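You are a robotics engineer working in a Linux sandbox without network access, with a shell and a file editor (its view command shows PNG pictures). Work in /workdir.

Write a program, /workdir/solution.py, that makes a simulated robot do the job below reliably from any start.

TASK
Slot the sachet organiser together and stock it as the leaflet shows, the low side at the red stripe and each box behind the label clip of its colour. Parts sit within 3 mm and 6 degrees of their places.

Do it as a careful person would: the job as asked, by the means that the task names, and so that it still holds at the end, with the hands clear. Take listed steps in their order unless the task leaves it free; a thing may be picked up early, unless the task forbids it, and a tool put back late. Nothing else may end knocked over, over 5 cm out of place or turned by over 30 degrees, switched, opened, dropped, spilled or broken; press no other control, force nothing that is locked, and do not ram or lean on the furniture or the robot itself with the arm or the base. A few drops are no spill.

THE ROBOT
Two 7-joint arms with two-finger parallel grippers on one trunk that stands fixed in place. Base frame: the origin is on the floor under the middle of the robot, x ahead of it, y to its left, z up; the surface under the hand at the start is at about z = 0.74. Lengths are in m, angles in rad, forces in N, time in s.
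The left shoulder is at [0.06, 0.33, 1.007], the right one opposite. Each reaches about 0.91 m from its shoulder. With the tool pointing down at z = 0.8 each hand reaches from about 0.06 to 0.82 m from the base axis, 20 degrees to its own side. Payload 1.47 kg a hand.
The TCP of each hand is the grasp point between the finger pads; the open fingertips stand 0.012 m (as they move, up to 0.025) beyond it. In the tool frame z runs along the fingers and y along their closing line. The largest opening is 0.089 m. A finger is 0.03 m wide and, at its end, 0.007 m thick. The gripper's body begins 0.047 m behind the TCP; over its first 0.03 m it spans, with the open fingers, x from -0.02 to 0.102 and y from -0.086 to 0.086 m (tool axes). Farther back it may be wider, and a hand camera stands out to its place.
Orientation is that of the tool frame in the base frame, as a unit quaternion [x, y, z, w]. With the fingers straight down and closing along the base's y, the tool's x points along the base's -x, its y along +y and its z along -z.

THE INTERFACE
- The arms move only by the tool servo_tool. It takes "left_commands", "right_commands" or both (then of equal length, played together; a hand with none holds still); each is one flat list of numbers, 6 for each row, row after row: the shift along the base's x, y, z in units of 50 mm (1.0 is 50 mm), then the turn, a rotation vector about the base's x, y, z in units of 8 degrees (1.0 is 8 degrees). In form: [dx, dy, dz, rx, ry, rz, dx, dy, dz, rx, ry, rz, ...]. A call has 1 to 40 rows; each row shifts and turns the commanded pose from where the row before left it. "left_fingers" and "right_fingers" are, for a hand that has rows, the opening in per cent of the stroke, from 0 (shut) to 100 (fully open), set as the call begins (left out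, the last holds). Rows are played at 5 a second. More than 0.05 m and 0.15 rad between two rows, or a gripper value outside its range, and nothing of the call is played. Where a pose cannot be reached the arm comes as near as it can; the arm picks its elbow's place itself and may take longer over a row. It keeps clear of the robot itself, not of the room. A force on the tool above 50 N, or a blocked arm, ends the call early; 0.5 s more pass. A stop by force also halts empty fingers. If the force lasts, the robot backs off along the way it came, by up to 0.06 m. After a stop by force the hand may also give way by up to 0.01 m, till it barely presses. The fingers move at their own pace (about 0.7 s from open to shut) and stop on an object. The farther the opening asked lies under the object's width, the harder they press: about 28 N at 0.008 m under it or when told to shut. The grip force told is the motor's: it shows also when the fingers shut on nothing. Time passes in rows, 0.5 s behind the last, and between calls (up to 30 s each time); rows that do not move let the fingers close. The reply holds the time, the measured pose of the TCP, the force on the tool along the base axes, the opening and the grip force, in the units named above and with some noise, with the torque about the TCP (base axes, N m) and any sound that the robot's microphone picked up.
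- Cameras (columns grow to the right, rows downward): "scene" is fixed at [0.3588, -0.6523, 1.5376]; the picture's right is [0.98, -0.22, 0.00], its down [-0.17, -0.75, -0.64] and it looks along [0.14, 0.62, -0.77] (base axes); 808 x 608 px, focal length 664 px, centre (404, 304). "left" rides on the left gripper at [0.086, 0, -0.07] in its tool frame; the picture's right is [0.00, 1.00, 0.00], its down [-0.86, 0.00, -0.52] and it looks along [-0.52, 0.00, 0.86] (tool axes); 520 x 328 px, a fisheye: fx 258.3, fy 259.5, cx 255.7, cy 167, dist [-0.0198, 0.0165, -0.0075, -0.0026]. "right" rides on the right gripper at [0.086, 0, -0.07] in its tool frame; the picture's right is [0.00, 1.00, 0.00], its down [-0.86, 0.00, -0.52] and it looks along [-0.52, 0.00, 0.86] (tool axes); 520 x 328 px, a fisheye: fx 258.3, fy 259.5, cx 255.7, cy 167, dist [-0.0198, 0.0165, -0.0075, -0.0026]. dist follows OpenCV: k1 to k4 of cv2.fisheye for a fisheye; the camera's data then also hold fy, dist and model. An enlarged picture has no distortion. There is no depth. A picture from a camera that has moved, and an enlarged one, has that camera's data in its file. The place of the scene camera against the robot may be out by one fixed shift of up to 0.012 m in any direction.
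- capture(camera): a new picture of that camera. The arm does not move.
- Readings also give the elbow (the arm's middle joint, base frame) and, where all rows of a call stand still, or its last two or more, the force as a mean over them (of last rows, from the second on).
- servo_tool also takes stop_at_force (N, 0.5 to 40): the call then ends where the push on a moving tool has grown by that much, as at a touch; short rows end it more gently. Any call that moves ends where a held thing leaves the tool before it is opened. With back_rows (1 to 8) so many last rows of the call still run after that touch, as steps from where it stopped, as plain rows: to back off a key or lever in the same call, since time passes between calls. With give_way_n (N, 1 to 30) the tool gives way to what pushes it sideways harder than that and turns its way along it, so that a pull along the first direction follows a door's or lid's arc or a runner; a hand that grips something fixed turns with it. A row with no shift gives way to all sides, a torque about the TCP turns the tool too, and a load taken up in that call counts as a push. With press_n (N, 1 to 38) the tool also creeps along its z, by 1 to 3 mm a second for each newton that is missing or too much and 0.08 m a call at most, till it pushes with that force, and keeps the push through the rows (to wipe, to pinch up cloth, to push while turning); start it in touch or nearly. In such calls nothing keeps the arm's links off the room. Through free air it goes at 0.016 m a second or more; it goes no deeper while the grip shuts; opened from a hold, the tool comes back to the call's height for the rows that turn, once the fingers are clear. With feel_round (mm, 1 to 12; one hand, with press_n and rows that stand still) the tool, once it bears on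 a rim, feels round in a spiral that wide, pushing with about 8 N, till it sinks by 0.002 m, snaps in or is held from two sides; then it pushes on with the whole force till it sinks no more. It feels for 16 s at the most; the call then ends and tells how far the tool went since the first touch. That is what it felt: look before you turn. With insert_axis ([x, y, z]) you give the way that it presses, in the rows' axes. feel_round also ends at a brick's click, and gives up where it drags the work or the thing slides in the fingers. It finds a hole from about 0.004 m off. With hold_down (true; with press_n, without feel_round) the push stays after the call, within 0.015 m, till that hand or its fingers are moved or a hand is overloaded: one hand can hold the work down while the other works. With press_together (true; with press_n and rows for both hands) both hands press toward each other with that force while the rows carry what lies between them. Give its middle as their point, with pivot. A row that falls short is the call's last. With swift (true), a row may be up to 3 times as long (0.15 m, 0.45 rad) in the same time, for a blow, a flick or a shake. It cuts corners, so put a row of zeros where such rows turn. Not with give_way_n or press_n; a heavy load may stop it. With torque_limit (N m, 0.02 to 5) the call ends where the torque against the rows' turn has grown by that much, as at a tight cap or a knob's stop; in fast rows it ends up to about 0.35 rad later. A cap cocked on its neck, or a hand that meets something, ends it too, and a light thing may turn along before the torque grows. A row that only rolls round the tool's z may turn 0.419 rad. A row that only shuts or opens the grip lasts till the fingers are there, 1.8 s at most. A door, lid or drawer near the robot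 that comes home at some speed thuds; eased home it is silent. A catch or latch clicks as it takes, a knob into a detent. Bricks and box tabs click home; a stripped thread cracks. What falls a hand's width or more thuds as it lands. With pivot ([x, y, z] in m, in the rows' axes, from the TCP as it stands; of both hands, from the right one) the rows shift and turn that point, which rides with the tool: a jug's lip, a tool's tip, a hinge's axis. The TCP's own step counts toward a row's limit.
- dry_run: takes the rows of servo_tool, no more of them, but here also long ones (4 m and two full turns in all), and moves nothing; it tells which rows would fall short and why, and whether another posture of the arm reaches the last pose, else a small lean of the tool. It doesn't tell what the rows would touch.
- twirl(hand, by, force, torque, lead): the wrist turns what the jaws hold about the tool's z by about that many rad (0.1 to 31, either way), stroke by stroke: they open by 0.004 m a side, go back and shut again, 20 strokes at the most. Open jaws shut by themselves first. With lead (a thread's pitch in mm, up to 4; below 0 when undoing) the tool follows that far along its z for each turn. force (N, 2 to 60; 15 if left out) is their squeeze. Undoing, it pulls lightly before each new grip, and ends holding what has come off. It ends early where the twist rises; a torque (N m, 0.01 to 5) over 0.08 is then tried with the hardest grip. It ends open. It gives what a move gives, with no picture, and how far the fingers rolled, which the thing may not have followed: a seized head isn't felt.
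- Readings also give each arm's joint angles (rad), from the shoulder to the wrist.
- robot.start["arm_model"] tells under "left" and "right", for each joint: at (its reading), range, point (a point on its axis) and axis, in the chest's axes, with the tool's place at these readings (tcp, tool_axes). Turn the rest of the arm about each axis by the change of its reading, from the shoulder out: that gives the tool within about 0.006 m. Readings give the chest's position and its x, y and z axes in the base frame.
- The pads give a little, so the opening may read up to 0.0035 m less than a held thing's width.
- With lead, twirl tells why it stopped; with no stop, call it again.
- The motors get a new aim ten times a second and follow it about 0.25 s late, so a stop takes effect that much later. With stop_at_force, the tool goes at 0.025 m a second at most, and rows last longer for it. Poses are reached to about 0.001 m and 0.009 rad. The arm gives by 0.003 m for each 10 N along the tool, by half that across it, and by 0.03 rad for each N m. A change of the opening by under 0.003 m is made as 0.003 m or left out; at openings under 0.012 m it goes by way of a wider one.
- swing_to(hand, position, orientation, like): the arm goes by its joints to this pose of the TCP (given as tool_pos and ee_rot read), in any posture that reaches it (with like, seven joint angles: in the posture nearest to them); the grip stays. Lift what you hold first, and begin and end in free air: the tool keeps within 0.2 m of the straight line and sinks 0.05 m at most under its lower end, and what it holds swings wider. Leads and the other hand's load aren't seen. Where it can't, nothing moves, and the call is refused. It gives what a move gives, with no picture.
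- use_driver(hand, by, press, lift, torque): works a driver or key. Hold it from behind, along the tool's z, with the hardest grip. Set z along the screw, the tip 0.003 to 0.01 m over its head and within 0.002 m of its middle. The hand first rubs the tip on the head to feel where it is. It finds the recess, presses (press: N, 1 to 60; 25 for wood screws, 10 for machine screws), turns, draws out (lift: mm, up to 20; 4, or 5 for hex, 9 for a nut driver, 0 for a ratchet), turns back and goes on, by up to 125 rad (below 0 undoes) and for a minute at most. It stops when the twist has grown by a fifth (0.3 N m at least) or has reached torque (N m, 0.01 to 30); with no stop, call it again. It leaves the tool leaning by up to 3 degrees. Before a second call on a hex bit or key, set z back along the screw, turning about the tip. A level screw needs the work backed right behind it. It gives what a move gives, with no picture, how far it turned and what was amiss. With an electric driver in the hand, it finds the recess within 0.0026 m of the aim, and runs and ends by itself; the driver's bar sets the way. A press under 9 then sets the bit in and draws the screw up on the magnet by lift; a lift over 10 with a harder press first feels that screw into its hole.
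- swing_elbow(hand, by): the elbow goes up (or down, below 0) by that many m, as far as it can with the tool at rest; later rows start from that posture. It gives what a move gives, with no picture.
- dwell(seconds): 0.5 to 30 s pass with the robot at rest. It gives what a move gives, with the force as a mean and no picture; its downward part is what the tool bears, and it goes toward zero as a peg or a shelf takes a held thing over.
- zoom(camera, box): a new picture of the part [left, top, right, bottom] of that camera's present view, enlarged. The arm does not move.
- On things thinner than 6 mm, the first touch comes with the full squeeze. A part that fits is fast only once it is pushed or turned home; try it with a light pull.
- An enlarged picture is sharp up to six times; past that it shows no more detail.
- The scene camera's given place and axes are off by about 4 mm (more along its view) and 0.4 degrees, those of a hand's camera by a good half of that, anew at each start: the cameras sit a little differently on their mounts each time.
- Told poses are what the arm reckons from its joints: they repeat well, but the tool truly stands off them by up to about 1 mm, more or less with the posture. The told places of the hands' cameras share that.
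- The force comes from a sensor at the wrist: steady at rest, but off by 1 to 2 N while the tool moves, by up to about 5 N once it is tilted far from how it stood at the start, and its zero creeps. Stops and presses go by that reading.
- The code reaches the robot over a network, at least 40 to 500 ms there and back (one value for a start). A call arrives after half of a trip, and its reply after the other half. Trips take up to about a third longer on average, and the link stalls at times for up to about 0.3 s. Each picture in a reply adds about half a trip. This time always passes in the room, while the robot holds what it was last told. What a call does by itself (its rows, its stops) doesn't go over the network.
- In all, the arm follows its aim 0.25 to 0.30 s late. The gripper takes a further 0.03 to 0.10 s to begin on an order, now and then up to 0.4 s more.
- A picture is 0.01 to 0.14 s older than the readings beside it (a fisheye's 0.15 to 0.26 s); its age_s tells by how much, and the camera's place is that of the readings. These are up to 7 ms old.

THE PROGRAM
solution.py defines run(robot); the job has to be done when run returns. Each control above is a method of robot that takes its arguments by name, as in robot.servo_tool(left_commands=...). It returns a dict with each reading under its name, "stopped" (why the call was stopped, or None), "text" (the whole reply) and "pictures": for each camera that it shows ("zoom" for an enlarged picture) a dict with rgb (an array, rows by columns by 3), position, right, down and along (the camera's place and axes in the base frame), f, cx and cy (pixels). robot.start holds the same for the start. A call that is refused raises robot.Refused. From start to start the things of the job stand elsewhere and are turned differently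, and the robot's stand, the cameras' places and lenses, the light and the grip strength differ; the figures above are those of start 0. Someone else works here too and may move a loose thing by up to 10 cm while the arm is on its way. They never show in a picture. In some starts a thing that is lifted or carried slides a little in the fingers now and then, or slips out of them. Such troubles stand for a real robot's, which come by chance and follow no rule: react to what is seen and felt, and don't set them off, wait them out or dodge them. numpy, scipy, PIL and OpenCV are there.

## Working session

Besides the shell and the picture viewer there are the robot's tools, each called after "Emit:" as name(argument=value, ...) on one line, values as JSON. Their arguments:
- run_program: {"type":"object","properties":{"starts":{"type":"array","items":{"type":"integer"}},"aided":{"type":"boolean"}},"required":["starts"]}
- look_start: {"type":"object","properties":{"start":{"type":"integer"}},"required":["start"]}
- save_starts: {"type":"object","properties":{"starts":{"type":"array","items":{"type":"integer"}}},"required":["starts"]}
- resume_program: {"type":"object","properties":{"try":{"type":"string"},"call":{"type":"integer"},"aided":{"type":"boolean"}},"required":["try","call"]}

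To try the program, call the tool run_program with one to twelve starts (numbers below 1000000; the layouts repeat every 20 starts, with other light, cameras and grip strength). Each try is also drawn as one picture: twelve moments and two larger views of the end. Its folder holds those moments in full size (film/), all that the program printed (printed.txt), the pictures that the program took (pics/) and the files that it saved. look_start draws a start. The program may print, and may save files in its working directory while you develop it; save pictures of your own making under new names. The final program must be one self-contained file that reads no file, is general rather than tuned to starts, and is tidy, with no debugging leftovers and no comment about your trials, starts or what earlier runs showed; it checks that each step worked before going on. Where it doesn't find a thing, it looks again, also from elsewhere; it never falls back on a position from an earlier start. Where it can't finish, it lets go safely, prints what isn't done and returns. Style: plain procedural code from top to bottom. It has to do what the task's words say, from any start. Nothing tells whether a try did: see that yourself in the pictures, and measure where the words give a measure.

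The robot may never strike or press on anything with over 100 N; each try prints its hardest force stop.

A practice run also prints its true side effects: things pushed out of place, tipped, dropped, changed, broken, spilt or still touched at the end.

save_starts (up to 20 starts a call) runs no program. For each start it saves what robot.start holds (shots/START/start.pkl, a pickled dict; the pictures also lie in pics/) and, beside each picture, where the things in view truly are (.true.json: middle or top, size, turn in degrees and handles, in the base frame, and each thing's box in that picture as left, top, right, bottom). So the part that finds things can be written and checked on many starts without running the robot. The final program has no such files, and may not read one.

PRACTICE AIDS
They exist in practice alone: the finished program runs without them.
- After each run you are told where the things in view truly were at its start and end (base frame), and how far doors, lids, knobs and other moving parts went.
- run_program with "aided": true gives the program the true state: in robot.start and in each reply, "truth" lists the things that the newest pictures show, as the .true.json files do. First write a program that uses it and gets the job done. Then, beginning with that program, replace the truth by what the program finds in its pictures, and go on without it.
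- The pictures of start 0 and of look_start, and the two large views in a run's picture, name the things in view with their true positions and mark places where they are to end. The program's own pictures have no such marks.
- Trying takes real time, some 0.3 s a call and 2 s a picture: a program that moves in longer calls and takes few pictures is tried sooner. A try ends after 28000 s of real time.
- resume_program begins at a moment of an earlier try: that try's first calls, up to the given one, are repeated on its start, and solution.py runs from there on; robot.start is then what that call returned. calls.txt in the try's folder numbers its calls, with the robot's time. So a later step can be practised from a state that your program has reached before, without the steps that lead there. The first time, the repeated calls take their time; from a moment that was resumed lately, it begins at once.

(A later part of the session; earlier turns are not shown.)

```bash
cd /workdir; cat dev/p2_arms.py dev/p3_plans.py
```

```text
# ---------------------------------------------------------------- the arms

SHOULDERS = {"left": np.array([0.06, 0.33, 1.007]), "right": np.array([0.06, -0.33, 1.007])}
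SIDES = {"left": 1, "right": -1}
OTHER = {"left": "right", "right": "left"}
UPPER_ARM, UPPER_ARM_KINK = np.hypot(0.293, 0.0525), np.arctan2(0.0525, 0.293)
FOREARM, FOREARM_KINK = np.hypot(0.3425, 0.0775), np.arctan2(0.0775, 0.3425)
WRIST_OFFSET, WRIST_TO_TCP = 0.076, 0.2468
LONGEST_SPAN = 0.644
STROKE = 0.089


def dot(a, b):
    return np.sum(a * b, -1)


def angle_about(axis, a, b):
    return np.arctan2(dot(np.cross(a, b), axis), dot(a, b))


def posture(hand, tools):
    """Joint angles with the elbow on top, and the span from shoulder to wrist, for tool poses."""
    side, along = tools[..., :3, 0], tools[..., :3, 2]
    wrist = tools[..., :3, 3] - WRIST_TO_TCP * along - SHOULDERS[hand]
    forearm = unit(wrist * (1, 1, 0))
    for _ in range(6):
        offset = unit(forearm - along * dot(forearm, along)[..., None])
        x, y, z = np.moveaxis(wrist - WRIST_OFFSET * offset, -1, 0)
        azimuth, span = np.arctan2(y, x), np.sqrt(x * x + y * y + z * z)
        bend = np.arccos(np.clip((span ** 2 - UPPER_ARM ** 2 - FOREARM ** 2) / (2 * UPPER_ARM * FOREARM), -1, 1))
        lift = (np.arctan2(np.hypot(x, y), z) - UPPER_ARM_KINK
                - np.arctan2(FOREARM * np.sin(bend), UPPER_ARM + FOREARM * np.cos(bend)))
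        elbow = bend + UPPER_ARM_KINK + FOREARM_KINK
        level = np.sin(lift + elbow)
        forearm = np.stack([level * np.cos(azimuth), level * np.sin(azimuth), np.cos(lift + elbow)], -1)
    across = np.stack([-np.sin(azimuth), np.cos(azimuth), 0 * azimuth], -1)
    mirror = -SIDES[hand]
    return np.stack([mirror * azimuth, lift, 0 * lift, elbow,
                     mirror * angle_about(forearm, across, np.cross(forearm, along)),
                     np.arccos(np.clip(dot(forearm, along), -1, 1)),
                     mirror * angle_about(along, offset, side)], -1), span


def strain(hand, tools):
    """How near tool poses come to the arm's limits: 0 is easy, over 1 is out of reach."""
    angles, span = posture(hand, tools)
    joints = np.abs(np.moveaxis(angles, -1, 0))
    limits = [(span, 0.58, LONGEST_SPAN), (span, 0.26, 0.17), (joints[0], 1.3, 2.0), (joints[4], 1.2, 2.6),
              (joints[5], 0.7, 0.3), (joints[5], 2.3, 2.8), (joints[6], 2.3, 2.9)]
    return np.max([np.maximum((value - easy) / (limit - easy), 0) for value, easy, limit in limits], 0)


def eased(hand, tool, about=None):
    """The pose, tipped outward about the TCP or another place by as few degrees as bring it within reach."""
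    pivot = shift(*(tool if about is None else about)[:3, 3])
    axis = np.cross(unit((tool[:3, 3] - SHOULDERS[hand]) * (1, 1, 0)), (0, 0, 1))
    tools = pivot @ nudges(np.outer(np.linspace(0, 40 * DEG, 21), np.r_[0, 0, 0, axis])) @ inverse(pivot) @ tool
    return tools[np.argmin(np.maximum(posture(hand, tools)[1], 0.63))]


def tool_pose(job, hand):
    pose = shift(*job.reply[f"{hand}_tool_pos"])
    pose[:3, :3] = Rotation.from_quat(job.reply[f"{hand}_ee_rot"]).as_matrix()
    return pose


def opening_of(job, hand):
    return job.reply[f"{hand}_width"]


def follow(job, hand, path, opening=None, force=None):
    """Goes along the poses in straight rows, or until it feels the force; tells whether it got there."""
    rows = []
    for start, goal in zip([job.aims[hand], *path], path):
        way = goal[:3, 3] - start[:3, 3]
        twist = Rotation.from_matrix(goal[:3, :3] @ start[:3, :3].T).as_rotvec()
        count = int(max(np.linalg.norm(way) / 0.04, np.linalg.norm(twist) / 0.14)) + 1
        rows += [np.r_[way / 0.05, twist / (8 * DEG)] / count] * count
    options = {} if force is None else {"stop_at_force": force}
    if opening is not None:
        options[f"{hand}_fingers"] = float(np.clip(100 * opening / STROKE, 0, 100))
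    for first in range(0, len(rows), 40):
        job.reply = job.robot.servo_tool(**{f"{hand}_commands": np.ravel(rows[first:first + 40]).tolist()}, **options)
        if job.reply["stopped"]:
            break
    arrived = not job.reply["stopped"] and distance(tool_pose(job, hand), path[-1]) < 10 * MM
    job.aims[hand] = path[-1] if arrived else tool_pose(job, hand)
    return arrived


def move(job, hand, goal, opening=None, force=None):
    return follow(job, hand, [goal], opening, force)


def set_fingers(job, hand, opening):
    move(job, hand, job.aims[hand], opening)


def press(job, hand, depth=0.0, **options):
    """Lets the tool creep down, with time enough for the depth, until it bears on something."""
    rows = int(np.clip(8 + depth / (2.5 * MM), 8, 40))
    job.reply = job.robot.servo_tool(**{f"{hand}_commands": [0] * 6 * rows}, insert_axis=[0, 0, -1], **options)
    job.aims[hand] = tool_pose(job, hand)


def swing(job, hand, goal):
    """Goes to the goal by the joints, which also puts the elbow back on top."""
    angles = np.clip(posture(hand, goal)[0], -3.05, 3.05)
    try:
        job.reply = job.robot.swing_to(hand=hand, position=goal[:3, 3].tolist(), like=angles.tolist(),
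                                       orientation=Rotation.from_matrix(goal[:3, :3]).as_quat().tolist())
    except job.robot.Refused:
        return follow(job, hand, glide(hand, job.aims[hand], goal))
    job.aims[hand] = tool_pose(job, hand) if job.reply["stopped"] else goal
    return not job.reply["stopped"]


def glide(hand, start, goal):
    """A straight path between two poses that turns the way round that the wrist allows."""
    spin = wrap(heading(goal @ inverse(start)))
    paths = []
    for angle in (spin, spin - 2 * np.pi * np.sign(spin)):
        rest = difference(start, turn(z=-angle) @ goal)[3:]
        count = int(max(distance(start, goal) / 0.035, (abs(angle) + np.linalg.norm(rest)) / 0.12)) + 1
        path = np.array([turn(z=t * angle) @ start @ turn(*t * rest) for t in np.arange(1, count + 1) / count])
        path[:, :3, 3] = np.linspace(start[:3, 3], goal[:3, 3], count + 1)[1:]
        paths.append([eased(hand, pose) for pose in path[:-1]] + [goal])
    return min(paths, key=lambda path: np.abs(np.diff(posture(hand, np.array([start, *path]))[0][:, 6])).sum())


def skyline(job):
    """The height of the tallest thing that stands on the table."""
    return max(corners_of(thing)[:, 2].max() for thing in job.things.values() if thing.carrier not in HANDS)


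def at_height(pose, z):
    return shift(z=max(z - pose[2, 3], 0)) @ pose


def rise(job, hand):
    """Takes an empty hand straight up out from between things, and on to a height for travel."""
    start, clear = job.aims[hand], skyline(job) + 0.06
    if start[2, 3] < clear - 5 * MM:
        follow(job, hand, [at_height(start, min(start[2, 3] + 0.04, clear)), eased(hand, at_height(start, clear))])


def park(job, hand):
    rest = shift(0.25, 0.62 * SIDES[hand], 1.08) @ pointing_down(SIDES[hand])
    if distance(job.aims[hand], rest) > 0.02:
        rise(job, hand)
        swing(job, hand, rest)


def go_to(job, hand, goal):
    """Brings an empty hand over everything to the goal or above it, with the other arm out of the way."""
    park(job, OTHER[hand])
    job.hand = hand
    rise(job, hand)
    swing(job, hand, eased(hand, at_height(goal, skyline(job) + 0.06)))


def carry(job, hand, part, grip, goal):
    """Lifts the held part just over everything and brings the tool to the goal or above it."""
    hanging = np.vstack([apply(inverse(grip), part.model.corners), gripper_model(round(STROKE / MM)).corners])
    start, floor = job.aims[hand], skyline(job) + 0.015

    def lifted(pose):
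        for _ in range(3):
            pose = eased(hand, shift(z=max(floor - apply(pose, hanging)[:, 2].min(), 0)) @ pose)
        return pose

    top = lifted(start)
    straight = shift(z=min(top[2, 3] - start[2, 3], 0.03)) @ start
    return follow(job, hand, [straight, top, *map(lifted, glide(hand, top, lifted(goal)))])


# ---------------------------------------------------------------- choosing grips

# Grips from above: the top's height, the widths at turns of the jaws, places along the part
# and depths of the fingertips under the top, the best first.
TOP_GRIPS = {
    "wall": (wall_top(0), {0: 5}, (0, -25, 25, -40, 40), (34, 26, 18)),
    "low rail": (RAIL_HEIGHTS[0], {0: 5}, (0, -12, 12, -65, 65), (28, 20)),
    "medium rail": (RAIL_HEIGHTS[1], {0: 5}, (0, -12, 12, -65, 65), (28, 20)),
    "tall rail": (RAIL_HEIGHTS[2], {0: 5}, (0, -12, 12, -65, 65), (32, 24)),
    "header": (75, {0: 5}, (0, -20, 20, -50, 50), (32, 22)),
    "clip": (22, {0: 12, 90: 34}, (0, -8, 8), (18, 14, 10)),
    "short box": (75, {0: 40, 90: 56}, (0, -8, 8), (24, 18, 12, 8)),
    "tall box": (112, {0: 40, 90: 56}, (0, -8, 8), (28, 22, 16, 12, 8)),
}

# For a fallen plate: places along it for a grip on its edges, and places (x, z) for a grip on its faces.
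RAIL_RIM = [(-100, 25), (-70, 18), (0, 18), (70, 18), (100, 25)]
FALLEN_GRIPS = {
    "wall": ((0, -14, -28, -42), [(-52, 35), (-20, 18), (20, 18), (52, 28), (52, 70)]),
    "low rail": (range(-90, 91, 18), RAIL_RIM),
    "medium rail": (range(-90, 91, 18), RAIL_RIM),
    "tall rail": ((-12, 0, 12), RAIL_RIM + [(-100, 65), (100, 65)]),
    "header": ((-52, -15, 0, 15, 52), [(-52, 52), (52, 52)]),
}

# How far over its seat a part first meets the organiser.
ENTRY = {"wall": 8 * MM, "low rail": 50 * MM, "medium rail": 68 * MM, "tall rail": 86 * MM, "header": 30 * MM,
         "clip": 18 * MM, "short box": 72 * MM, "tall box": 90 * MM}
PLAY, LEAST_PLAY = 8 * MM, 2 * MM


def top_grips(kind):
    top, widths, places, depths = TOP_GRIPS[kind]
    for (yaw, width), x, depth, lean in product(widths.items(), places, depths, range(-40, 41, 10)):
        z = (wall_top(x) if kind == "wall" else top) - depth
        tip = turn(z=yaw * DEG) @ shift(x * MM, 0, z * MM) @ pointing_down(0, lean * DEG)
        yield tip, width, abs(x) / 15 + 2 * (depths[0] / depth - 1)


def fallen_grips(kind):
    """Grips on the edges of a plate that lies flat, and from all sides on the faces of one that leans."""
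    (across, rim), points = FALLEN_GRIPS[kind], MODELS[kind].points / MM
    for x, side in product(across, (-1, 1)):
        z = points[np.abs(points[:, 0] - x) < 15, 2]
        tip = shift(x * MM, -1.8 * side * MM, (z.min() + z.max()) / 2 * MM) @ turn(x=side * np.pi / 2)
        yield tip, np.ptp(z), 4 + abs(x) / 30 + max(np.ptp(z) - 73, 0) / 4
    for (x, z), lean in product(rim, range(0, 360, 30)):
        yield shift(x * MM, 0, z * MM) @ pointing_down(0, lean * DEG), 5, 6 + abs(x) / 20


def corner_grips(kind):
    """Slanting grips on the corners of a block, with which it can be tipped from one face to the next."""
    height, widths = TOP_GRIPS[kind][:2]
    for (yaw, width), side, end, slant in product(widths.items(), (-1, 1), (-1, 1), np.array([30, 45, 60]) * DEG):
        sides = np.array([widths[90 - yaw], height])
        x, z = np.maximum(16 * np.array([np.cos(slant), np.sin(slant)]) + 1, sides - 24) - sides / 2
        lean = -side * (slant if end > 0 else np.pi - slant)
        yield turn(z=yaw * DEG) @ shift(side * x * MM, 0, (height / 2 + end * z) * MM) @ pointing_down(0, lean), width, 5


@cache
def grips_for(kind):
    """Ways to hold a kind of part: the tool's pose in the part's frame, the width and a cost."""
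    grips = []
    for tip, width, cost in [*top_grips(kind), *(fallen_grips if kind in PLATES else corner_grips)(kind)]:
        for flip in (0, np.pi):
            pose = tip @ turn(z=flip) @ shift(z=-fingertip(width * MM))
            grip = SimpleNamespace(pose=pose, width=width * MM, opening=min(width * MM + 2 * PLAY, STROKE), cost=cost)
            if gap(points_of(pose, grip.opening), MODELS[kind].pieces) > MM:
                grips.append(grip)
    return grips


def points_of(tool, opening):
    return apply(tool, gripper_model(round(opening / MM)).points)


def gap(points, solids):
    """About how near the points come to any of some convex solids."""
    return min([1] + [(planes[:, :3] @ points.T + planes[:, 3:]).max(0).min(initial=1) for planes in solids])


def crowding(room):
    return np.inf if room < 0.5 * MM else 4 * max(1 - room / (7 * MM), 0) ** 2


def efforts(hand, tools):
    """The cost of holding the tool in each of the poses, endless where it can't or its camera hangs too low."""
    load, lean = strain(hand, tools), np.arccos(np.clip(-tools[..., 2, 2], -1, 1))
    return np.where((load < 1) & (tools[..., 2, 0] > -0.6), 2 * load ** 2 + (lean / (35 * DEG)) ** 2, np.inf)


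def obstacles(job, part, pose):
    """The other things round a pose, as solids that reach down to the table."""
    solids = [planes @ inverse(thing.pose) for thing in all_but(job, [part]) for planes in thing.model.hulls
              if distance(thing.pose, pose) < 0.35]
    return [planes[planes[:, 2] > -0.5] for planes in solids]


def room_for(tool, opening, solids):
    points = points_of(tool, opening)
    return min(points[:, 2].min() - TABLE, gap(points[points[:, 2] < TABLE + 0.16], solids))


def costs_at(job, part, pose, lift, taking):
    """For each hand and grip, the cost of taking the part from a pose or of lowering it there by the lift."""
    grips, solids = grips_for(part.kind), obstacles(job, part, pose)
    tools = pose @ np.array([grip.pose for grip in grips])
    costs = np.array([np.maximum(efforts(hand, tools), efforts(hand, shift(z=lift) @ tools)) for hand in HANDS])
    costs[:, (np.abs(tools[:, 2, 1]) > (0.95 if taking else 0.1)) | (tools[:, 2, 2] > -0.2)] = np.inf
    for i in np.flatnonzero(costs.min(0) < np.inf):
        crowded = crowding(room_for(tools[i], grips[i].opening, solids)) if taking else np.inf
        if crowded > 4:
            crowded = 6 * taking + crowding(room_for(tools[i], grips[i].width + 2 * LEAST_PLAY, solids))
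        costs[:, i] += grips[i].cost / 2 + crowded
    return costs


def cheapest(costs):
    return np.unravel_index(np.argmin(costs), np.shape(costs))


def new_plan(part, cost, hand, grip, goal, way):
    return SimpleNamespace(part=part, cost=cost, hand=HANDS[hand], grip=grips_for(part.kind)[grip], goal=goal,
                           way=way, choice=(hand, grip))


def directly(job, part, takes, goals, puts):
    """One hand takes the part to its seat."""
    costs = takes + puts + np.array([[0.2 * (hand != job.hand)] for hand in HANDS])
    goal, hand, grip = cheapest(costs)
    return new_plan(part, costs.min(), hand, grip, goals[goal], "directly")


def free_places(job, part):
    """The three roomiest places on the table among the things."""
    middles = np.array([thing.pose[:2, 3] for thing in job.things.values() if thing.carrier not in HANDS])
    points = GRID[::4, ::4].reshape(-1, 2)
    points = points[np.all((points > middles.min(0)) & (points < np.minimum(middles.max(0), (0.62, 1))), 1)]
    points = np.insert(points[np.abs(points[:, 1]) < 0.45], 2, TABLE + 5 * MM, 1)
    others = np.concatenate([apply(thing.pose, thing.model.points) for thing in all_but(job, [part])])
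    room = cKDTree(others[:, :2]).query(points[:, :2])[0]
    room = np.minimum(room, 0.09) - 0.05 * np.abs(points[:, 1])
    places = []
    for _ in range(3):
        places.append(shift(*points[room.argmax(), :2], TABLE))
        room[np.linalg.norm(points - points[room.argmax()], axis=1) < 0.15] = 0
    return places


def by_table(job, part, takes, puts):
    """A hand sets the part down where it can be taken better, upright or at least nearer to that."""
    plans = []
    for place, yaw, rest in product(free_places(job, part), np.arange(0, 360, 45) * DEG, rests(part.kind)):
        if rest[2, 2] > 0.9 or (part.pose[2, 2] < -0.4 and rest[2, 2] > -0.9):
            pose = place @ turn(z=yaw) @ rest
            there = costs_at(job, part, pose, 0.03, True)
            onward = min((there + puts).min(), 100)
            plans.append(new_plan(part, (takes + there).min() + onward, *cheapest(takes + there), pose, "by table"))
    return min(plans, key=lambda plan: plan.cost)


def by_hand(job, part, takes, goals, puts):
    """One hand takes the part and passes it to the other one, which takes it to its seat."""
    tips = [turn()] + [turn(*angle * DEG * axis) for angle in (-90, -45, 45, 90) for axis in np.eye(3)[:2]]
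    meetings = np.array([shift(x, 0, skyline(job) + 0.16) @ turn(z=yaw * DEG) @ tip @ shift(*-middle_of(part.kind))
                         for x, yaw, tip in product((0.36, 0.46), range(0, 360, 30), tips)])
    tools = meetings[:, None] @ np.array([grip.pose for grip in grips_for(part.kind)])
    wrists = tools[..., 1, 3] - 0.2 * tools[..., 1, 2]
    there = [efforts(hand, tools) + np.where(wrists * SIDES[hand] > 0.02, 0, np.inf) for hand in HANDS]
    options = []
    for giver, a in np.argwhere(takes < np.inf):
        costs = takes[giver, a] + there[giver][:, [a]] + there[1 - giver] + puts[:, 1 - giver].min(0)
        options += [(cost, giver, a, b, meeting) for b, (cost, meeting) in enumerate(zip(costs.min(0), costs.argmin(0)))
                    if cost < np.inf]
    for cost, giver, a, b, meeting in sorted(options):
        if side_by_side(part.kind, a, b):
            plan = new_plan(part, cost, giver, a, meetings[meeting], "by hand")
            plan.then = new_plan(part, cost, 1 - giver, b, goals[puts[:, 1 - giver, b].argmin()], "directly")
            return plan
    return new_plan(part, np.inf, 0, 0, None, "by hand")


@cache
def side_by_side(kind, a, b):
    """Whether two hands have room for each other with these two grips on a part."""
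    first, second = (grips_for(kind)[i] for i in (a, b))
    if distance(first.pose @ shift(z=-0.2), second.pose @ shift(z=-0.2)) < 0.2:
        return False
    solids = gripper_model(round(first.opening / MM)).hulls @ inverse(first.pose)
    return gap(points_of(second.pose, second.opening), solids) > 0.015


def choose(job, part, goals):
    """The best plan for bringing the part to one of the goals; its cost is endless if there is none."""
    takes = costs_at(job, part, part.pose, 0.03, True)
    puts = np.array([costs_at(job, part, goal, ENTRY[part.kind] + 5 * MM, False) for goal in goals])
    plan = directly(job, part, takes, goals, puts)
    if plan.cost > 12 and takes.min() < np.inf and puts.min() < np.inf:
        relay = by_hand(job, part, takes, goals, puts) if part.kind in PLATES else by_table(job, part, takes, puts)
        relay.cost += 8
        plan = min(plan, relay, key=lambda option: option.cost)
    return plan
```

```bash
cd /workdir; cat dev/p4_vision.py dev/p4b_fallen.py
```

```text
# ---------------------------------------------------------------- pictures

AHEAD = (106, 154, 406, 156)
WIDE = (96, 163, 416, 165)


def as_view(hand, picture, tool, opening):
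    told = np.eye(4)
    told[:3] = np.column_stack([picture[key] for key in ("right", "down", "along", "position")])
    smooth = cv2.GaussianBlur(picture["rgb"].astype(np.float32), (0, 0), 0.9)
    slopes = [cv2.Sobel(smooth, -1, dx, 1 - dx) / 8 for dx in (1, 0)]
    grain = np.median(np.linalg.norm(slopes[0], axis=2))
    faint = 3 * grain + 0.015 * cv2.blur(smooth.mean(2), (9, 9))
    steep = np.linalg.norm(slopes, axis=(0, 3)) > faint
    return SimpleNamespace(
        hand=hand, told=told, f=picture["f"], centre=np.array([picture["cx"], picture["cy"]]) - 0.5,
        smooth=smooth, slopes=slopes, faint=faint, striped=cv2.blur(np.float32(steep), (11, 11)) > 0.6, masks={},
        gripper=SimpleNamespace(pose=tool, model=gripper_model(round(opening / MM))), opening=opening)


def take_view(job, hand, box=AHEAD):
    picture = job.robot.zoom(camera=hand, box=list(box))["pictures"]["zoom"]
    return as_view(hand, picture, tool_pose(job, hand), opening_of(job, hand))


def camera_of(job, view):
    return view.told @ job.mounts[view.hand]


def project(job, view, points):
    local = apply(inverse(camera_of(job, view)), points)
    return view.centre + view.f * local[..., :2] / np.maximum(local[..., 2:], 5 * MM)


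def sample(image, pixels):
    return cv2.remap(image, pixels.astype(np.float32), None, cv2.INTER_LINEAR)


def in_sight(job, view, points, things):
    """Which points lie inside the picture with neither a thing nor the gripper before them."""
    eye, pixels = camera_of(job, view)[:3, 3], project(job, view, points)
    seen = np.all((pixels > 3) & (pixels < np.array(view.faint.shape[::-1]) - 4), 1)
    for thing in things:
        local, planes = inverse(thing.pose), thing.model.pieces
        start = apply(local, eye)
        outside = planes[..., :3] @ start + planes[..., 3] + (-MM if thing is view.gripper else 0.1 * MM)
        rate = np.tensordot(apply(local, points[seen]) - start, planes[..., :3], (1, 2)) + 1e-12
        enter = np.where(rate < 0, -outside / rate, -np.inf).max(2)
        leave = np.where(rate > 0, -outside / rate, np.inf).min(2)
        seen[seen] = ~np.any((enter > 0) & (enter < np.minimum(leave, 1)), 1)
    return seen


def silhouette(job, view, things, grow=0):
    mask = np.zeros(view.faint.shape, np.uint8)
    for thing in things:
        for corners in apply(thing.pose, thing.model.corners).reshape(-1, 8, 3):
            if apply(inverse(camera_of(job, view)), corners)[:, 2].min() > 5 * MM:
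                cv2.fillConvexPoly(mask, cv2.convexHull(project(job, view, corners).round().astype(np.int32)), 1)
    return cv2.dilate(mask, np.ones((2 * grow + 1,) * 2, np.uint8)) > 0


# ---------------------------------------------------------------- finding things by colour

# Ranges of hue (degrees), with the saturation that belongs to a patch and the one that makes it sure.
COLOURS = {"pink": (-50, 1, 0.1, 0.25), "red": (1, 24, 0.22, 0.42), "brown": (24, 57, 0.17, 0.22),
           "wood": (47, 68, 0.25, 0.3), "yellow": (64, 100, 0.35, 0.55), "green": (108, 160, 0.12, 0.32),
           "blue": (-145, -95, 0.12, 0.3)}
TABLE_TINT = np.array([0.05, 0.14])
CELL = 2.5 * MM
GRID = np.stack(np.meshgrid(np.arange(0.12, 1.0, CELL), np.arange(-0.85, 0.85, CELL)), -1)


def colour_ratios(view):
    return -np.diff(np.log(view.smooth + 4), axis=2)


def colour_cast(views):
    """The tint of a camera, judged from the table that fills most of these views."""
    return np.median([colour_ratios(view)[view.smooth[..., 0] > np.median(view.smooth[..., 0])][:10 ** 5]
                      for view in views], (0, 1)) - TABLE_TINT


def colour_mask(job, view, colour):
    a, b = np.moveaxis(colour_ratios(view) - job.casts[view.hand], 2, 0)
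    if colour == "grey":
        return (np.abs(a) < 0.12) & (b > -0.25) & (b < 0.04)
    low, high, pale, sure = COLOURS[colour]
    hue = np.arctan2(b, a) / DEG
    depth = np.hypot(a, b) * (hue > low) * (hue <= high) * (view.smooth.max(2) > 18)
    labels = cv2.connectedComponents(cv2.morphologyEx(np.uint8(depth > pale), cv2.MORPH_CLOSE, np.ones((5, 5))))[1]
    return np.isin(labels, labels[cv2.erode(np.uint8(depth > sure), np.ones((3, 3))) > 0])


def evidence(job, view, colour, known, sachets):
    """The pixels that show the colour, and all that could: not hidden, nor on the stripes of any sachets."""
    if colour not in view.masks:
        view.masks[colour] = colour_mask(job, view, colour)
    free = ~silhouette(job, view, [view.gripper, *known], 1)
    return np.dstack([free & view.masks[colour], free & (view.masks[colour] | ~(view.striped & sachets))])


def footprints(job, views, colour, heights, known, sachets=False):
    """For each cell of the table, how much of the colour the views show over it at each of the heights."""
    counts = np.zeros((len(heights), *GRID.shape))
    for view in views:
        layers = np.float32(evidence(job, view, colour, known, sachets))
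        for count, height in zip(counts, heights):
            count += sample(layers, project(job, view, np.insert(GRID, 2, TABLE + height, 2)))
    return (counts[..., 0] / np.maximum(counts[..., 1], 1)).astype(np.float32)


def best_places(maps, size, yaws):
    """The poses at which rectangles best cover the colour of their maps, given as (map, middle, sides)."""
    half = int(np.hypot(*size) / 2 / CELL) + 9
    cells = np.stack(np.meshgrid(*[np.arange(-half, half + 1) * CELL] * 2), -1)
    scores = np.zeros((len(yaws), *GRID.shape[:2]), np.float32)
    for cover, middle, sides in maps:
        solid = cv2.morphologyEx(cover, cv2.MORPH_CLOSE, np.ones((int(min(*sides, 0.04) / CELL) | 1,) * 2))
        for score, yaw in zip(scores, yaws):
            beyond = (np.abs(cells @ turn(z=yaw)[:2, :2] - middle) - np.array(sides) / 2).max(2)
            inner, ring = np.clip(0.5 - beyond / CELL, 0, 1), (beyond > CELL) & (beyond < 6 * CELL)
            score += cv2.filter2D(solid, -1, inner / inner.sum() - ring / ring.sum()) / len(maps)
    best, places = scores.max(0), []
    enough = max(0.6 * best.max(), 0.08)
    while len(places) < 3 and best.max() > enough:
        row, column = np.unravel_index(best.argmax(), best.shape)
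        places.append(shift(*GRID[row, column], TABLE) @ turn(z=yaws[scores[:, row, column].argmax()]))
        best[np.linalg.norm(GRID - GRID[row, column], axis=2) < max(size) / 2] = 0
    return places


# ---------------------------------------------------------------- fitting models to edges

def edge_profiles(job, view, members, others, reach):
    """For the members' visible edge points: the picture's edges along each normal, within the reach."""
    points = np.concatenate([apply(thing.pose, thing.model.points) for thing in members])
    directions = np.concatenate([thing.model.directions @ thing.pose[:3, :3].T for thing in members])
    seen = in_sight(job, view, points, members + others + [view.gripper] * (members[0].kind != "pads"))
    points, directions = points[seen], directions[seen]
    if len(points) < 4:
        return None
    pixels = project(job, view, points)
    rates = np.stack([project(job, view, points + 1e-4 * axis) - pixels for axis in np.eye(3)], 2) / 1e-4
    along = np.einsum("nij,nj->ni", rates, directions)
    tangents = unit(along)
    normals = tangents[:, ::-1] * (1, -1)
    pull = np.einsum("ni,nij->nj", normals, rates)
    scale = np.linalg.norm(pull, axis=1)
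    half = int(min(reach * scale.max(), 120)) + 3
    line = pixels[:, None] + normals[:, None] * np.arange(-half, half + 1)[:, None]
    slopes = np.mean([[sample(slope, line + side * tangents[:, None]) for slope in view.slopes]
                      for side in (-1.5, 0, 1.5)], 0)
    across, lengthwise = (np.linalg.norm(np.einsum("inmc,ni->nmc", slopes, way), axis=2)
                          for way in (normals, tangents))
    before, after = np.roll(across, 1, 1), np.roll(across, -1, 1)
    strength = np.maximum(across - lengthwise, 0) ** 2 * (across > before) * (across >= after)
    strength = strength / (strength + sample(view.faint, line) ** 2 + 1e-6)
    vertex = np.clip((after - before) / np.maximum(4 * across - 2 * before - 2 * after, 1e-6), -0.5, 0.5)
    return SimpleNamespace(view=view, points=points, pull=pull, scale=scale, strength=strength,
                           offsets=np.arange(-half, half + 1) + vertex, weight=np.linalg.norm(along, axis=1) / scale)


def motion(profile, frame):
    """How many pixels each edge point moves along its normal for a nudge in the given frame."""
    lever = np.cross(profile.points - frame[:3, 3], profile.pull)
    return np.hstack([profile.pull @ frame[:3, :3], lever @ frame[:3, :3]])


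def best_nudge(profiles, frame, spread, radius):
    """Tries all nudges within the spread, a millimetre or so apart, for the one that lies on most edges."""
    steps = np.repeat([1.2 * MM, min(1.2 * MM / radius, 4 * DEG)], 3)
    trials = np.array(list(product(*[np.arange(-n, n + 1) for n in (spread / steps).astype(int)]))) * steps
    scores = -0.01 * (np.sum((trials / (spread + 1e-9)) ** 2, 1))
    total = sum(profile.weight.sum() for profile in profiles)
    stride = int(total / 500) + 1
    for profile in profiles:
        width = 2 * int(0.6 * MM * np.median(profile.scale) + 0.5) + 1
        near = cv2.blur(cv2.dilate(profile.strength, np.ones((1, width))), (3, 1))
        near[:, [0, -1]] = 0
        for row, rate, weight in zip(near[::stride], motion(profile, frame)[::stride], profile.weight[::stride]):
            scores += row.take((trials @ rate + len(row) / 2).astype(int), mode="clip") * weight * stride / total
    return trials[scores.argmax()]


def matches(profile, expected, tolerance):
    """The offset of the best edge near the expected one for each point, and a weight for it."""
    pixels = np.maximum(tolerance * profile.scale, 1.0)[:, None]
    merit = profile.strength * np.exp(-0.5 * ((profile.offsets - expected[:, None]) / pixels) ** 2)
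    best = np.arange(len(merit)), merit.argmax(1)
    return profile.offsets[best], merit[best] * profile.weight


def settle(profiles, rates, prior, expected=None):
    """Least squares on the nearest edges: the nudge, and the share of edges that bear out its worst shift."""
    expected = expected or [np.zeros(len(rate)) for rate in rates]
    scaled = np.vstack(rates) * prior
    for tolerance in np.array([1, 1, 0.7, 0.7, 0.5, 0.5, 0.4, 0.4]) * MM:
        offsets, weights = np.hstack([matches(*pair, tolerance) for pair in zip(profiles, expected)])
        step = prior * np.linalg.solve((scaled.T * weights) @ scaled + 4 * np.eye(len(prior)),
                                       scaled.T @ (weights * offsets))
        expected = [rate @ step for rate in rates]
    telling = scaled[:, :3][:, prior[:3] >= prior[:3].max()] ** 2
    whole = np.hstack([profile.weight for profile in profiles])
    return step, np.min((weights @ telling) / (whole @ telling + 1e-9))


def fit(job, views, members, others, spread, frame=None):
    """The move within the spread that lays the members on the views' edges, and how well they lie there."""
    frame = members[0].pose if frame is None else frame
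    radius = max(np.linalg.norm(apply(inverse(frame) @ m.pose, m.model.corners), axis=1).max() for m in members)
    change, support = np.eye(4), 0.0
    for reach in (np.linalg.norm(spread[:3]) + radius * spread[3:].max(), 3 * MM, 2 * MM):
        moved = [placed(member, change @ member.pose) for member in members]
        profiles = [p for p in (edge_profiles(job, view, moved, others, reach) for view in views) if p]
        if not profiles:
            return change, 0.0
        here = change @ frame
        if reach > 3 * MM:
            step = best_nudge(profiles, here, spread, radius)
        else:
            step, support = settle(profiles, [motion(profile, here) for profile in profiles], spread)
        change = here @ nudge(step) @ inverse(frame)
    return change, support


def level(distance, degrees):
    """The spread of a thing that can only slide and turn on its support."""
    return np.array([distance * MM, distance * MM, 0, 0, 0, degrees * DEG])


def calibrate(job, hand, views, base):
    """Finds how a hand's camera really sits from its views of the base and of its own finger pads."""
    prior = np.array([8 * MM, 8 * MM, 0, 0, 0, 3 * DEG] + [3 * MM] * 3 + [0.05 * DEG] * 3)
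    sights = []
    for view in views:
        pads = SimpleNamespace(kind="pads", pose=view.gripper.pose, model=pads_model(view.opening))
        for thing, spread in ((base, [10, 10, 4, 0, 0, 3 * DEG / MM]), (pads, [5, 5, 5, 0, 0, 0])):
            change = fit(job, [view], [thing], [], np.array(spread) * MM)[0]
            sights.append((view, thing, difference(thing.pose, change @ thing.pose)))
    for reach in (14 * MM, 2 * MM):
        profiles, rates, expected = [], [], []
        for view, thing, offset in sights:
            profile = edge_profiles(job, view, [thing], [], reach)
            if profile:
                own = motion(profile, thing.pose)
                profiles.append(profile)
                rates.append(np.hstack([own * (thing is base), -motion(profile, camera_of(job, view))]))
                expected.append(own @ offset * (reach > 2 * MM))
        step, support = settle(profiles, rates, prior, expected)
        base.pose, job.mounts[hand] = base.pose @ nudge(step[:6]), job.mounts[hand] @ nudge(step[6:])
    return support


# ---------------------------------------------------------------- knowing where things are

NOWHERE = shift(9, 0, TABLE)
SURE = 0.3
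BOARDS = ("base", "rail rack", "wall rack")

# In shade pink can pass for red, and red or yellow for brown, but not the other way round.
PLAINEST_FIRST = ("blue", "green", "yellow", "pink", "red", "brown")


def all_things():
    things = [new_thing(name, name, NOWHERE) for name in BOARDS]
    things += [new_thing(name, kind, NOWHERE @ place, rack) for rack in RACKS for name, kind, place in RACKS[rack]]
    for colour in PLAINEST_FIRST:
        things.append(new_thing(f"{colour} box", "tall box" if colour in BACK_ROW else "short box", NOWHERE))
    things += [new_thing(f"{colour} clip", "clip", NOWHERE) for colour in PLAINEST_FIRST]
    return {thing.name: thing for thing in things}


def colour_of(thing):
    return "grey" if thing.kind == "base" else "wood" if thing.kind in RACKS else thing.name.split()[0]


def colour_share(job, views, thing, others):
    """How much of the thing's outline in the views is filled with its colour; plates have none to go by."""
    if thing.kind in PLATES:
        return 1.0
    hits, pixels = sum(evidence(job, view, colour_of(thing), others, "box" in thing.kind)
                       [silhouette(job, view, [thing])].sum(0) for view in views)
    return hits / (pixels + 20)


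def guesses(job, views, thing, others):
    """The poses on the table at which the views show something of the thing's colour and size."""
    *size, height = np.ptp(thing.model.corners, axis=0)
    if thing.kind == "base":
        grey, red = (footprints(job, views, colour, [height], others)[0] for colour in ("grey", "red"))
        return best_places([(grey, (0, 0), size), (red, (0, -0.075), (0.2, 0.006))], size, np.arange(0, 360, 4) * DEG)
    if thing.kind in RACKS:
        cover = footprints(job, views, "wood", [height], others)[0]
        return [place @ turn(z=yaw) @ shift(y=y * MM) for yaw in np.arange(4) * np.pi / 2 for y in (0, -30, 30)
                for place in best_places([(cover, (0, 0), size)], size, np.arange(0, 180, 6) * DEG)]
    low, high = footprints(job, views, colour_of(thing), [2 * MM, 0.8 * height], others, "box" in thing.kind)
    maps = [(low, (0, 0), size), (np.minimum(low, high), (0, 0), size)]
    return [place @ turn(z=yaw * DEG) for yaw in ((0,) if thing.kind == "clip" else (0, 45, 90, 135))
            for place in best_places(maps, size, np.arange(0, 180, 10) * DEG)]


def try_pose(job, views, members, others, pose):
    """Fits a thing with its load from the given pose on: how sure the result is, and the move to it."""
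    start = pose @ inverse(members[0].pose)
    moved = [placed(member, start @ member.pose) for member in members]
    spread = level(18, 9) if members[0].kind in BOARDS else level(14, 23)
    change, support = fit(job, views, moved, others, spread, shift(*pose[:3, 3]) @ turn(z=heading(pose)))
    for member in moved:
        member.pose = change @ member.pose
    return support * min(colour_share(job, views, moved[0], others + moved[1:]) / 0.7, 1), change @ start


def stands(thing):
    return thing.kind not in PLATES and thing.pose[2, 2] > 0.99 and thing.pose[2, 3] < TABLE + 3 * MM


def candidates(job, views, thing):
    """Where the views may show a thing, as pairs of how sure that is and the move to there, the surest first."""
    members = [thing, *load_of(job, thing.name)]
    others = all_but(job, members)
    tries = [try_pose(job, views, members, others, thing.pose)]
    if tries[0][0] < SURE + 0.2 and stands(thing):
        tries += [try_pose(job, views, members, others, pose) for pose in guesses(job, views, thing, others)]
    return sorted(tries, key=lambda result: -result[0])


def relocate(job, thing, change):
    for member in [thing, *load_of(job, thing.name)]:
        member.pose = change @ member.pose


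def locate(job, views, thing):
    """Looks for a thing where it was, and else anywhere in the views; tells whether it was found."""
    merit, change = candidates(job, views, thing)[0]
    found = merit > (SURE - 0.1 if near(thing.pose, change @ thing.pose, 5 * MM, 5) else SURE)
    if found:
        relocate(job, thing, change)
    return found


# ---------------------------------------------------------------- finding a part that may lie any way up

WAYS = 8


def strange_edges(job, view, known):
    """For each direction, how far each pixel is from such an edge that no known thing accounts for."""
    dx, dy = (slope / view.faint[..., None] for slope in view.slopes)
    edges = cv2.Canny(np.int16(100 * dx), np.int16(100 * dy), 70, 140, L2gradient=True) > 0
    doubled = np.arctan2(-2 * dot(dx, dy), dot(dy, dy) - dot(dx, dx))
    points = np.concatenate([apply(thing.pose, thing.model.points) for thing in known])
    columns, rows = project(job, view, points[in_sight(job, view, points, known)]).round().astype(int).T
    explained = np.zeros(edges.shape, np.uint8)
    explained[rows, columns] = 1
    edges &= (cv2.dilate(explained, np.ones((5, 5))) == 0) & ~silhouette(job, view, [view.gripper], 2)
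    return np.array([cv2.distanceTransform(np.uint8(~edges | (np.abs(wrap(doubled - way)) > 35 * DEG)), cv2.DIST_L2, 3)
                     for way in np.arange(WAYS) * 2 * np.pi / WAYS])


def score_maps(gaps, colour, blur):
    """How much each pixel speaks for an edge of each direction, beyond what is usual round it."""
    maps = np.exp(-0.5 * (gaps / blur) ** 2)
    maps = np.array([layer - cv2.blur(layer, (int(8 * blur) + 15,) * 2) for layer in maps])
    maps += COLW * np.exp(-0.5 * (np.clip(colour - 3, 0, 99) / (blur + 3)) ** 2)
    maps[:, [0, -1]] = maps[:, :, [0, -1]] = 0
    return maps


def scores_of(job, views, maps, points, directions, poses):
    """How well edge points lie on the views' maps in each of many poses."""
    scores = np.zeros(len(poses))
    for view, layers in zip(views, maps):
        local = np.float32(inverse(camera_of(job, view)) @ poses)[:, :3].transpose(1, 0, 2)
        x, y, z = local[..., :3] @ np.float32(points.T) + local[..., 3:]
        dx, dy, dz = local[..., :3] @ np.float32(directions.T)
        way = np.rint(np.arctan2(dy * z - y * dz, dx * z - x * dz) * np.float32(WAYS / np.pi)).astype(np.int32) % WAYS
        row, column = (np.clip(view.f * offset / z + np.float32(centre + 0.5), 0, size - 1).astype(np.int32)
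                       for offset, centre, size in zip((y, x), view.centre[::-1], layers.shape[1:]))
        scores += layers[way, row, column].mean(1)
    return scores / len(views)


def lowest(poses, corners):
    return (poses[:, 2, :3] @ corners.T).min(1) + poses[:, 2, 3]


def random_poses(rng, part, spread, count):
    """Poses of a part's middle round its last place: at rest or tilted, on the table, on a board or higher up."""
    tilts = rng.normal(size=(count, 6)) * rng.choice([0, 0.2, 0.6], (count, 1)) * (0, 0, 0, 1, 1, 0)
    poses = nudges(rng.normal(size=(count, 6)) * (0, 0, 0, 0, 0, 9)) @ nudges(tilts) @ rng.choice(rests(part.kind), count)
    poses[:, :2, 3] = middle_pose(part)[:2, 3] + rng.normal(size=(count, 2)) * spread
    floors = np.choose(rng.integers(3, size=count), [0, BASE_TOP * MM, rng.uniform(0, 0.1, count)])
    poses[:, 2, 3] += TABLE + floors - lowest(poses, part.model.corners - middle_of(part.kind))
    return poses


SCHEDULE = ((10, 3000), (7, 1500), (5, 700), (3, 300), (2, 150), (1.2, 80))
FLIPS = nudges(np.pi * np.eye(6)[3:])
COLW=0.3


def own_colour(job, view, part):
    """The pixels of the part's colour, apart from those on its namesake."""
    if part.kind in PLATES:
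        return np.zeros(view.faint.shape, bool)
    namesakes = [thing for thing in all_but(job, [part]) if colour_of(thing) == colour_of(part)]
    return evidence(job, view, colour_of(part), namesakes, False)[..., 0]


def likely_poses(job, views, part, spread):
    """Lets the best of many random poses climb to the views' edges, from coarse to fine; gives the winners."""
    rng, known, middle = np.random.default_rng(len(views)), all_but(job, [part]), middle_of(part.kind)
    gaps = [strange_edges(job, view, known) for view in views]
    colours = [cv2.distanceTransform(np.uint8(~own_colour(job, view, part)), cv2.DIST_L2, 3) for view in views]
    shape, place = MODELS.get(part.kind + " search", part.model), middle_pose(part)
    some = np.linspace(0, len(shape.points) - 1, 100).astype(int)
    points, directions = shape.points[some] - middle, shape.directions[some]
    levers = np.r_[1, 1, 1, [np.linalg.norm(np.cross(points, axis), axis=1).max() for axis in np.eye(3)]]

    def rate(poses):
        sunk = np.maximum(TABLE - MM - lowest(poses, shape.corners - middle), 0)
        far = np.maximum(np.linalg.norm(poses[:, :2, 3] - place[:2, 3], axis=1) - 2.5 * spread, 0)
        return scores_of(job, views, maps, points, directions, poses) - 10 * sunk - 3 * far

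    poses = np.array([place, *random_poses(rng, part, spread, 60000)])
    for blur, count in SCHEDULE:
        maps = [score_maps(*pair, blur) for pair in zip(gaps, colours)]
        poses = np.concatenate([poses, *[poses[:count // 6] @ flip for flip in FLIPS]])
        scores = np.concatenate([rate(batch) for batch in np.array_split(poses, len(poses) // 3000 + 1)])
        best = np.argsort(-scores)[:count]
        poses, scores = poses[best], scores[best]
        for _ in range(20 + 6000 // count):
            trials = poses @ nudges(rng.normal(size=(count, 6)) * rng.choice([0.2, 0.6], (count, 1)) * blur * MM / levers)
            rated = rate(trials)
            poses[rated > scores], scores = trials[rated > scores], np.maximum(rated, scores)
        poses = poses[np.argsort(-scores)]
    winners = []
    for pose in poses:
        if len(winners) < 8 and not any(near(pose, other, 4 * MM, 10) for other in winners):
            winners.append(pose)
    angle = 2.4 * MM / levers[3:]
    out = []
    for pose in winners:
        trial = new_thing(part.name, "slotted clip" if part.kind == "clip" else part.kind, pose @ shift(*-middle))
        change, support = fit(job, views, [trial], known, np.r_[[2.4 * MM] * 3, angle], pose)
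        p = change @ pose
        trial.pose = change @ trial.pose
        seen = np.mean([in_sight(job, view, apply(trial.pose, trial.model.points), [trial, *known]) for view in views])
        out.append((rate(p[None])[0] + (support - 0.3) * seen, seen, support, p @ shift(*-middle)))
    return out

MODELS["clip search"]=MODELS["slotted clip"]
MODELS["short box search"]=box_model(55,74.3,2)
MODELS["tall box search"]=box_model(81,111.3,2)
```

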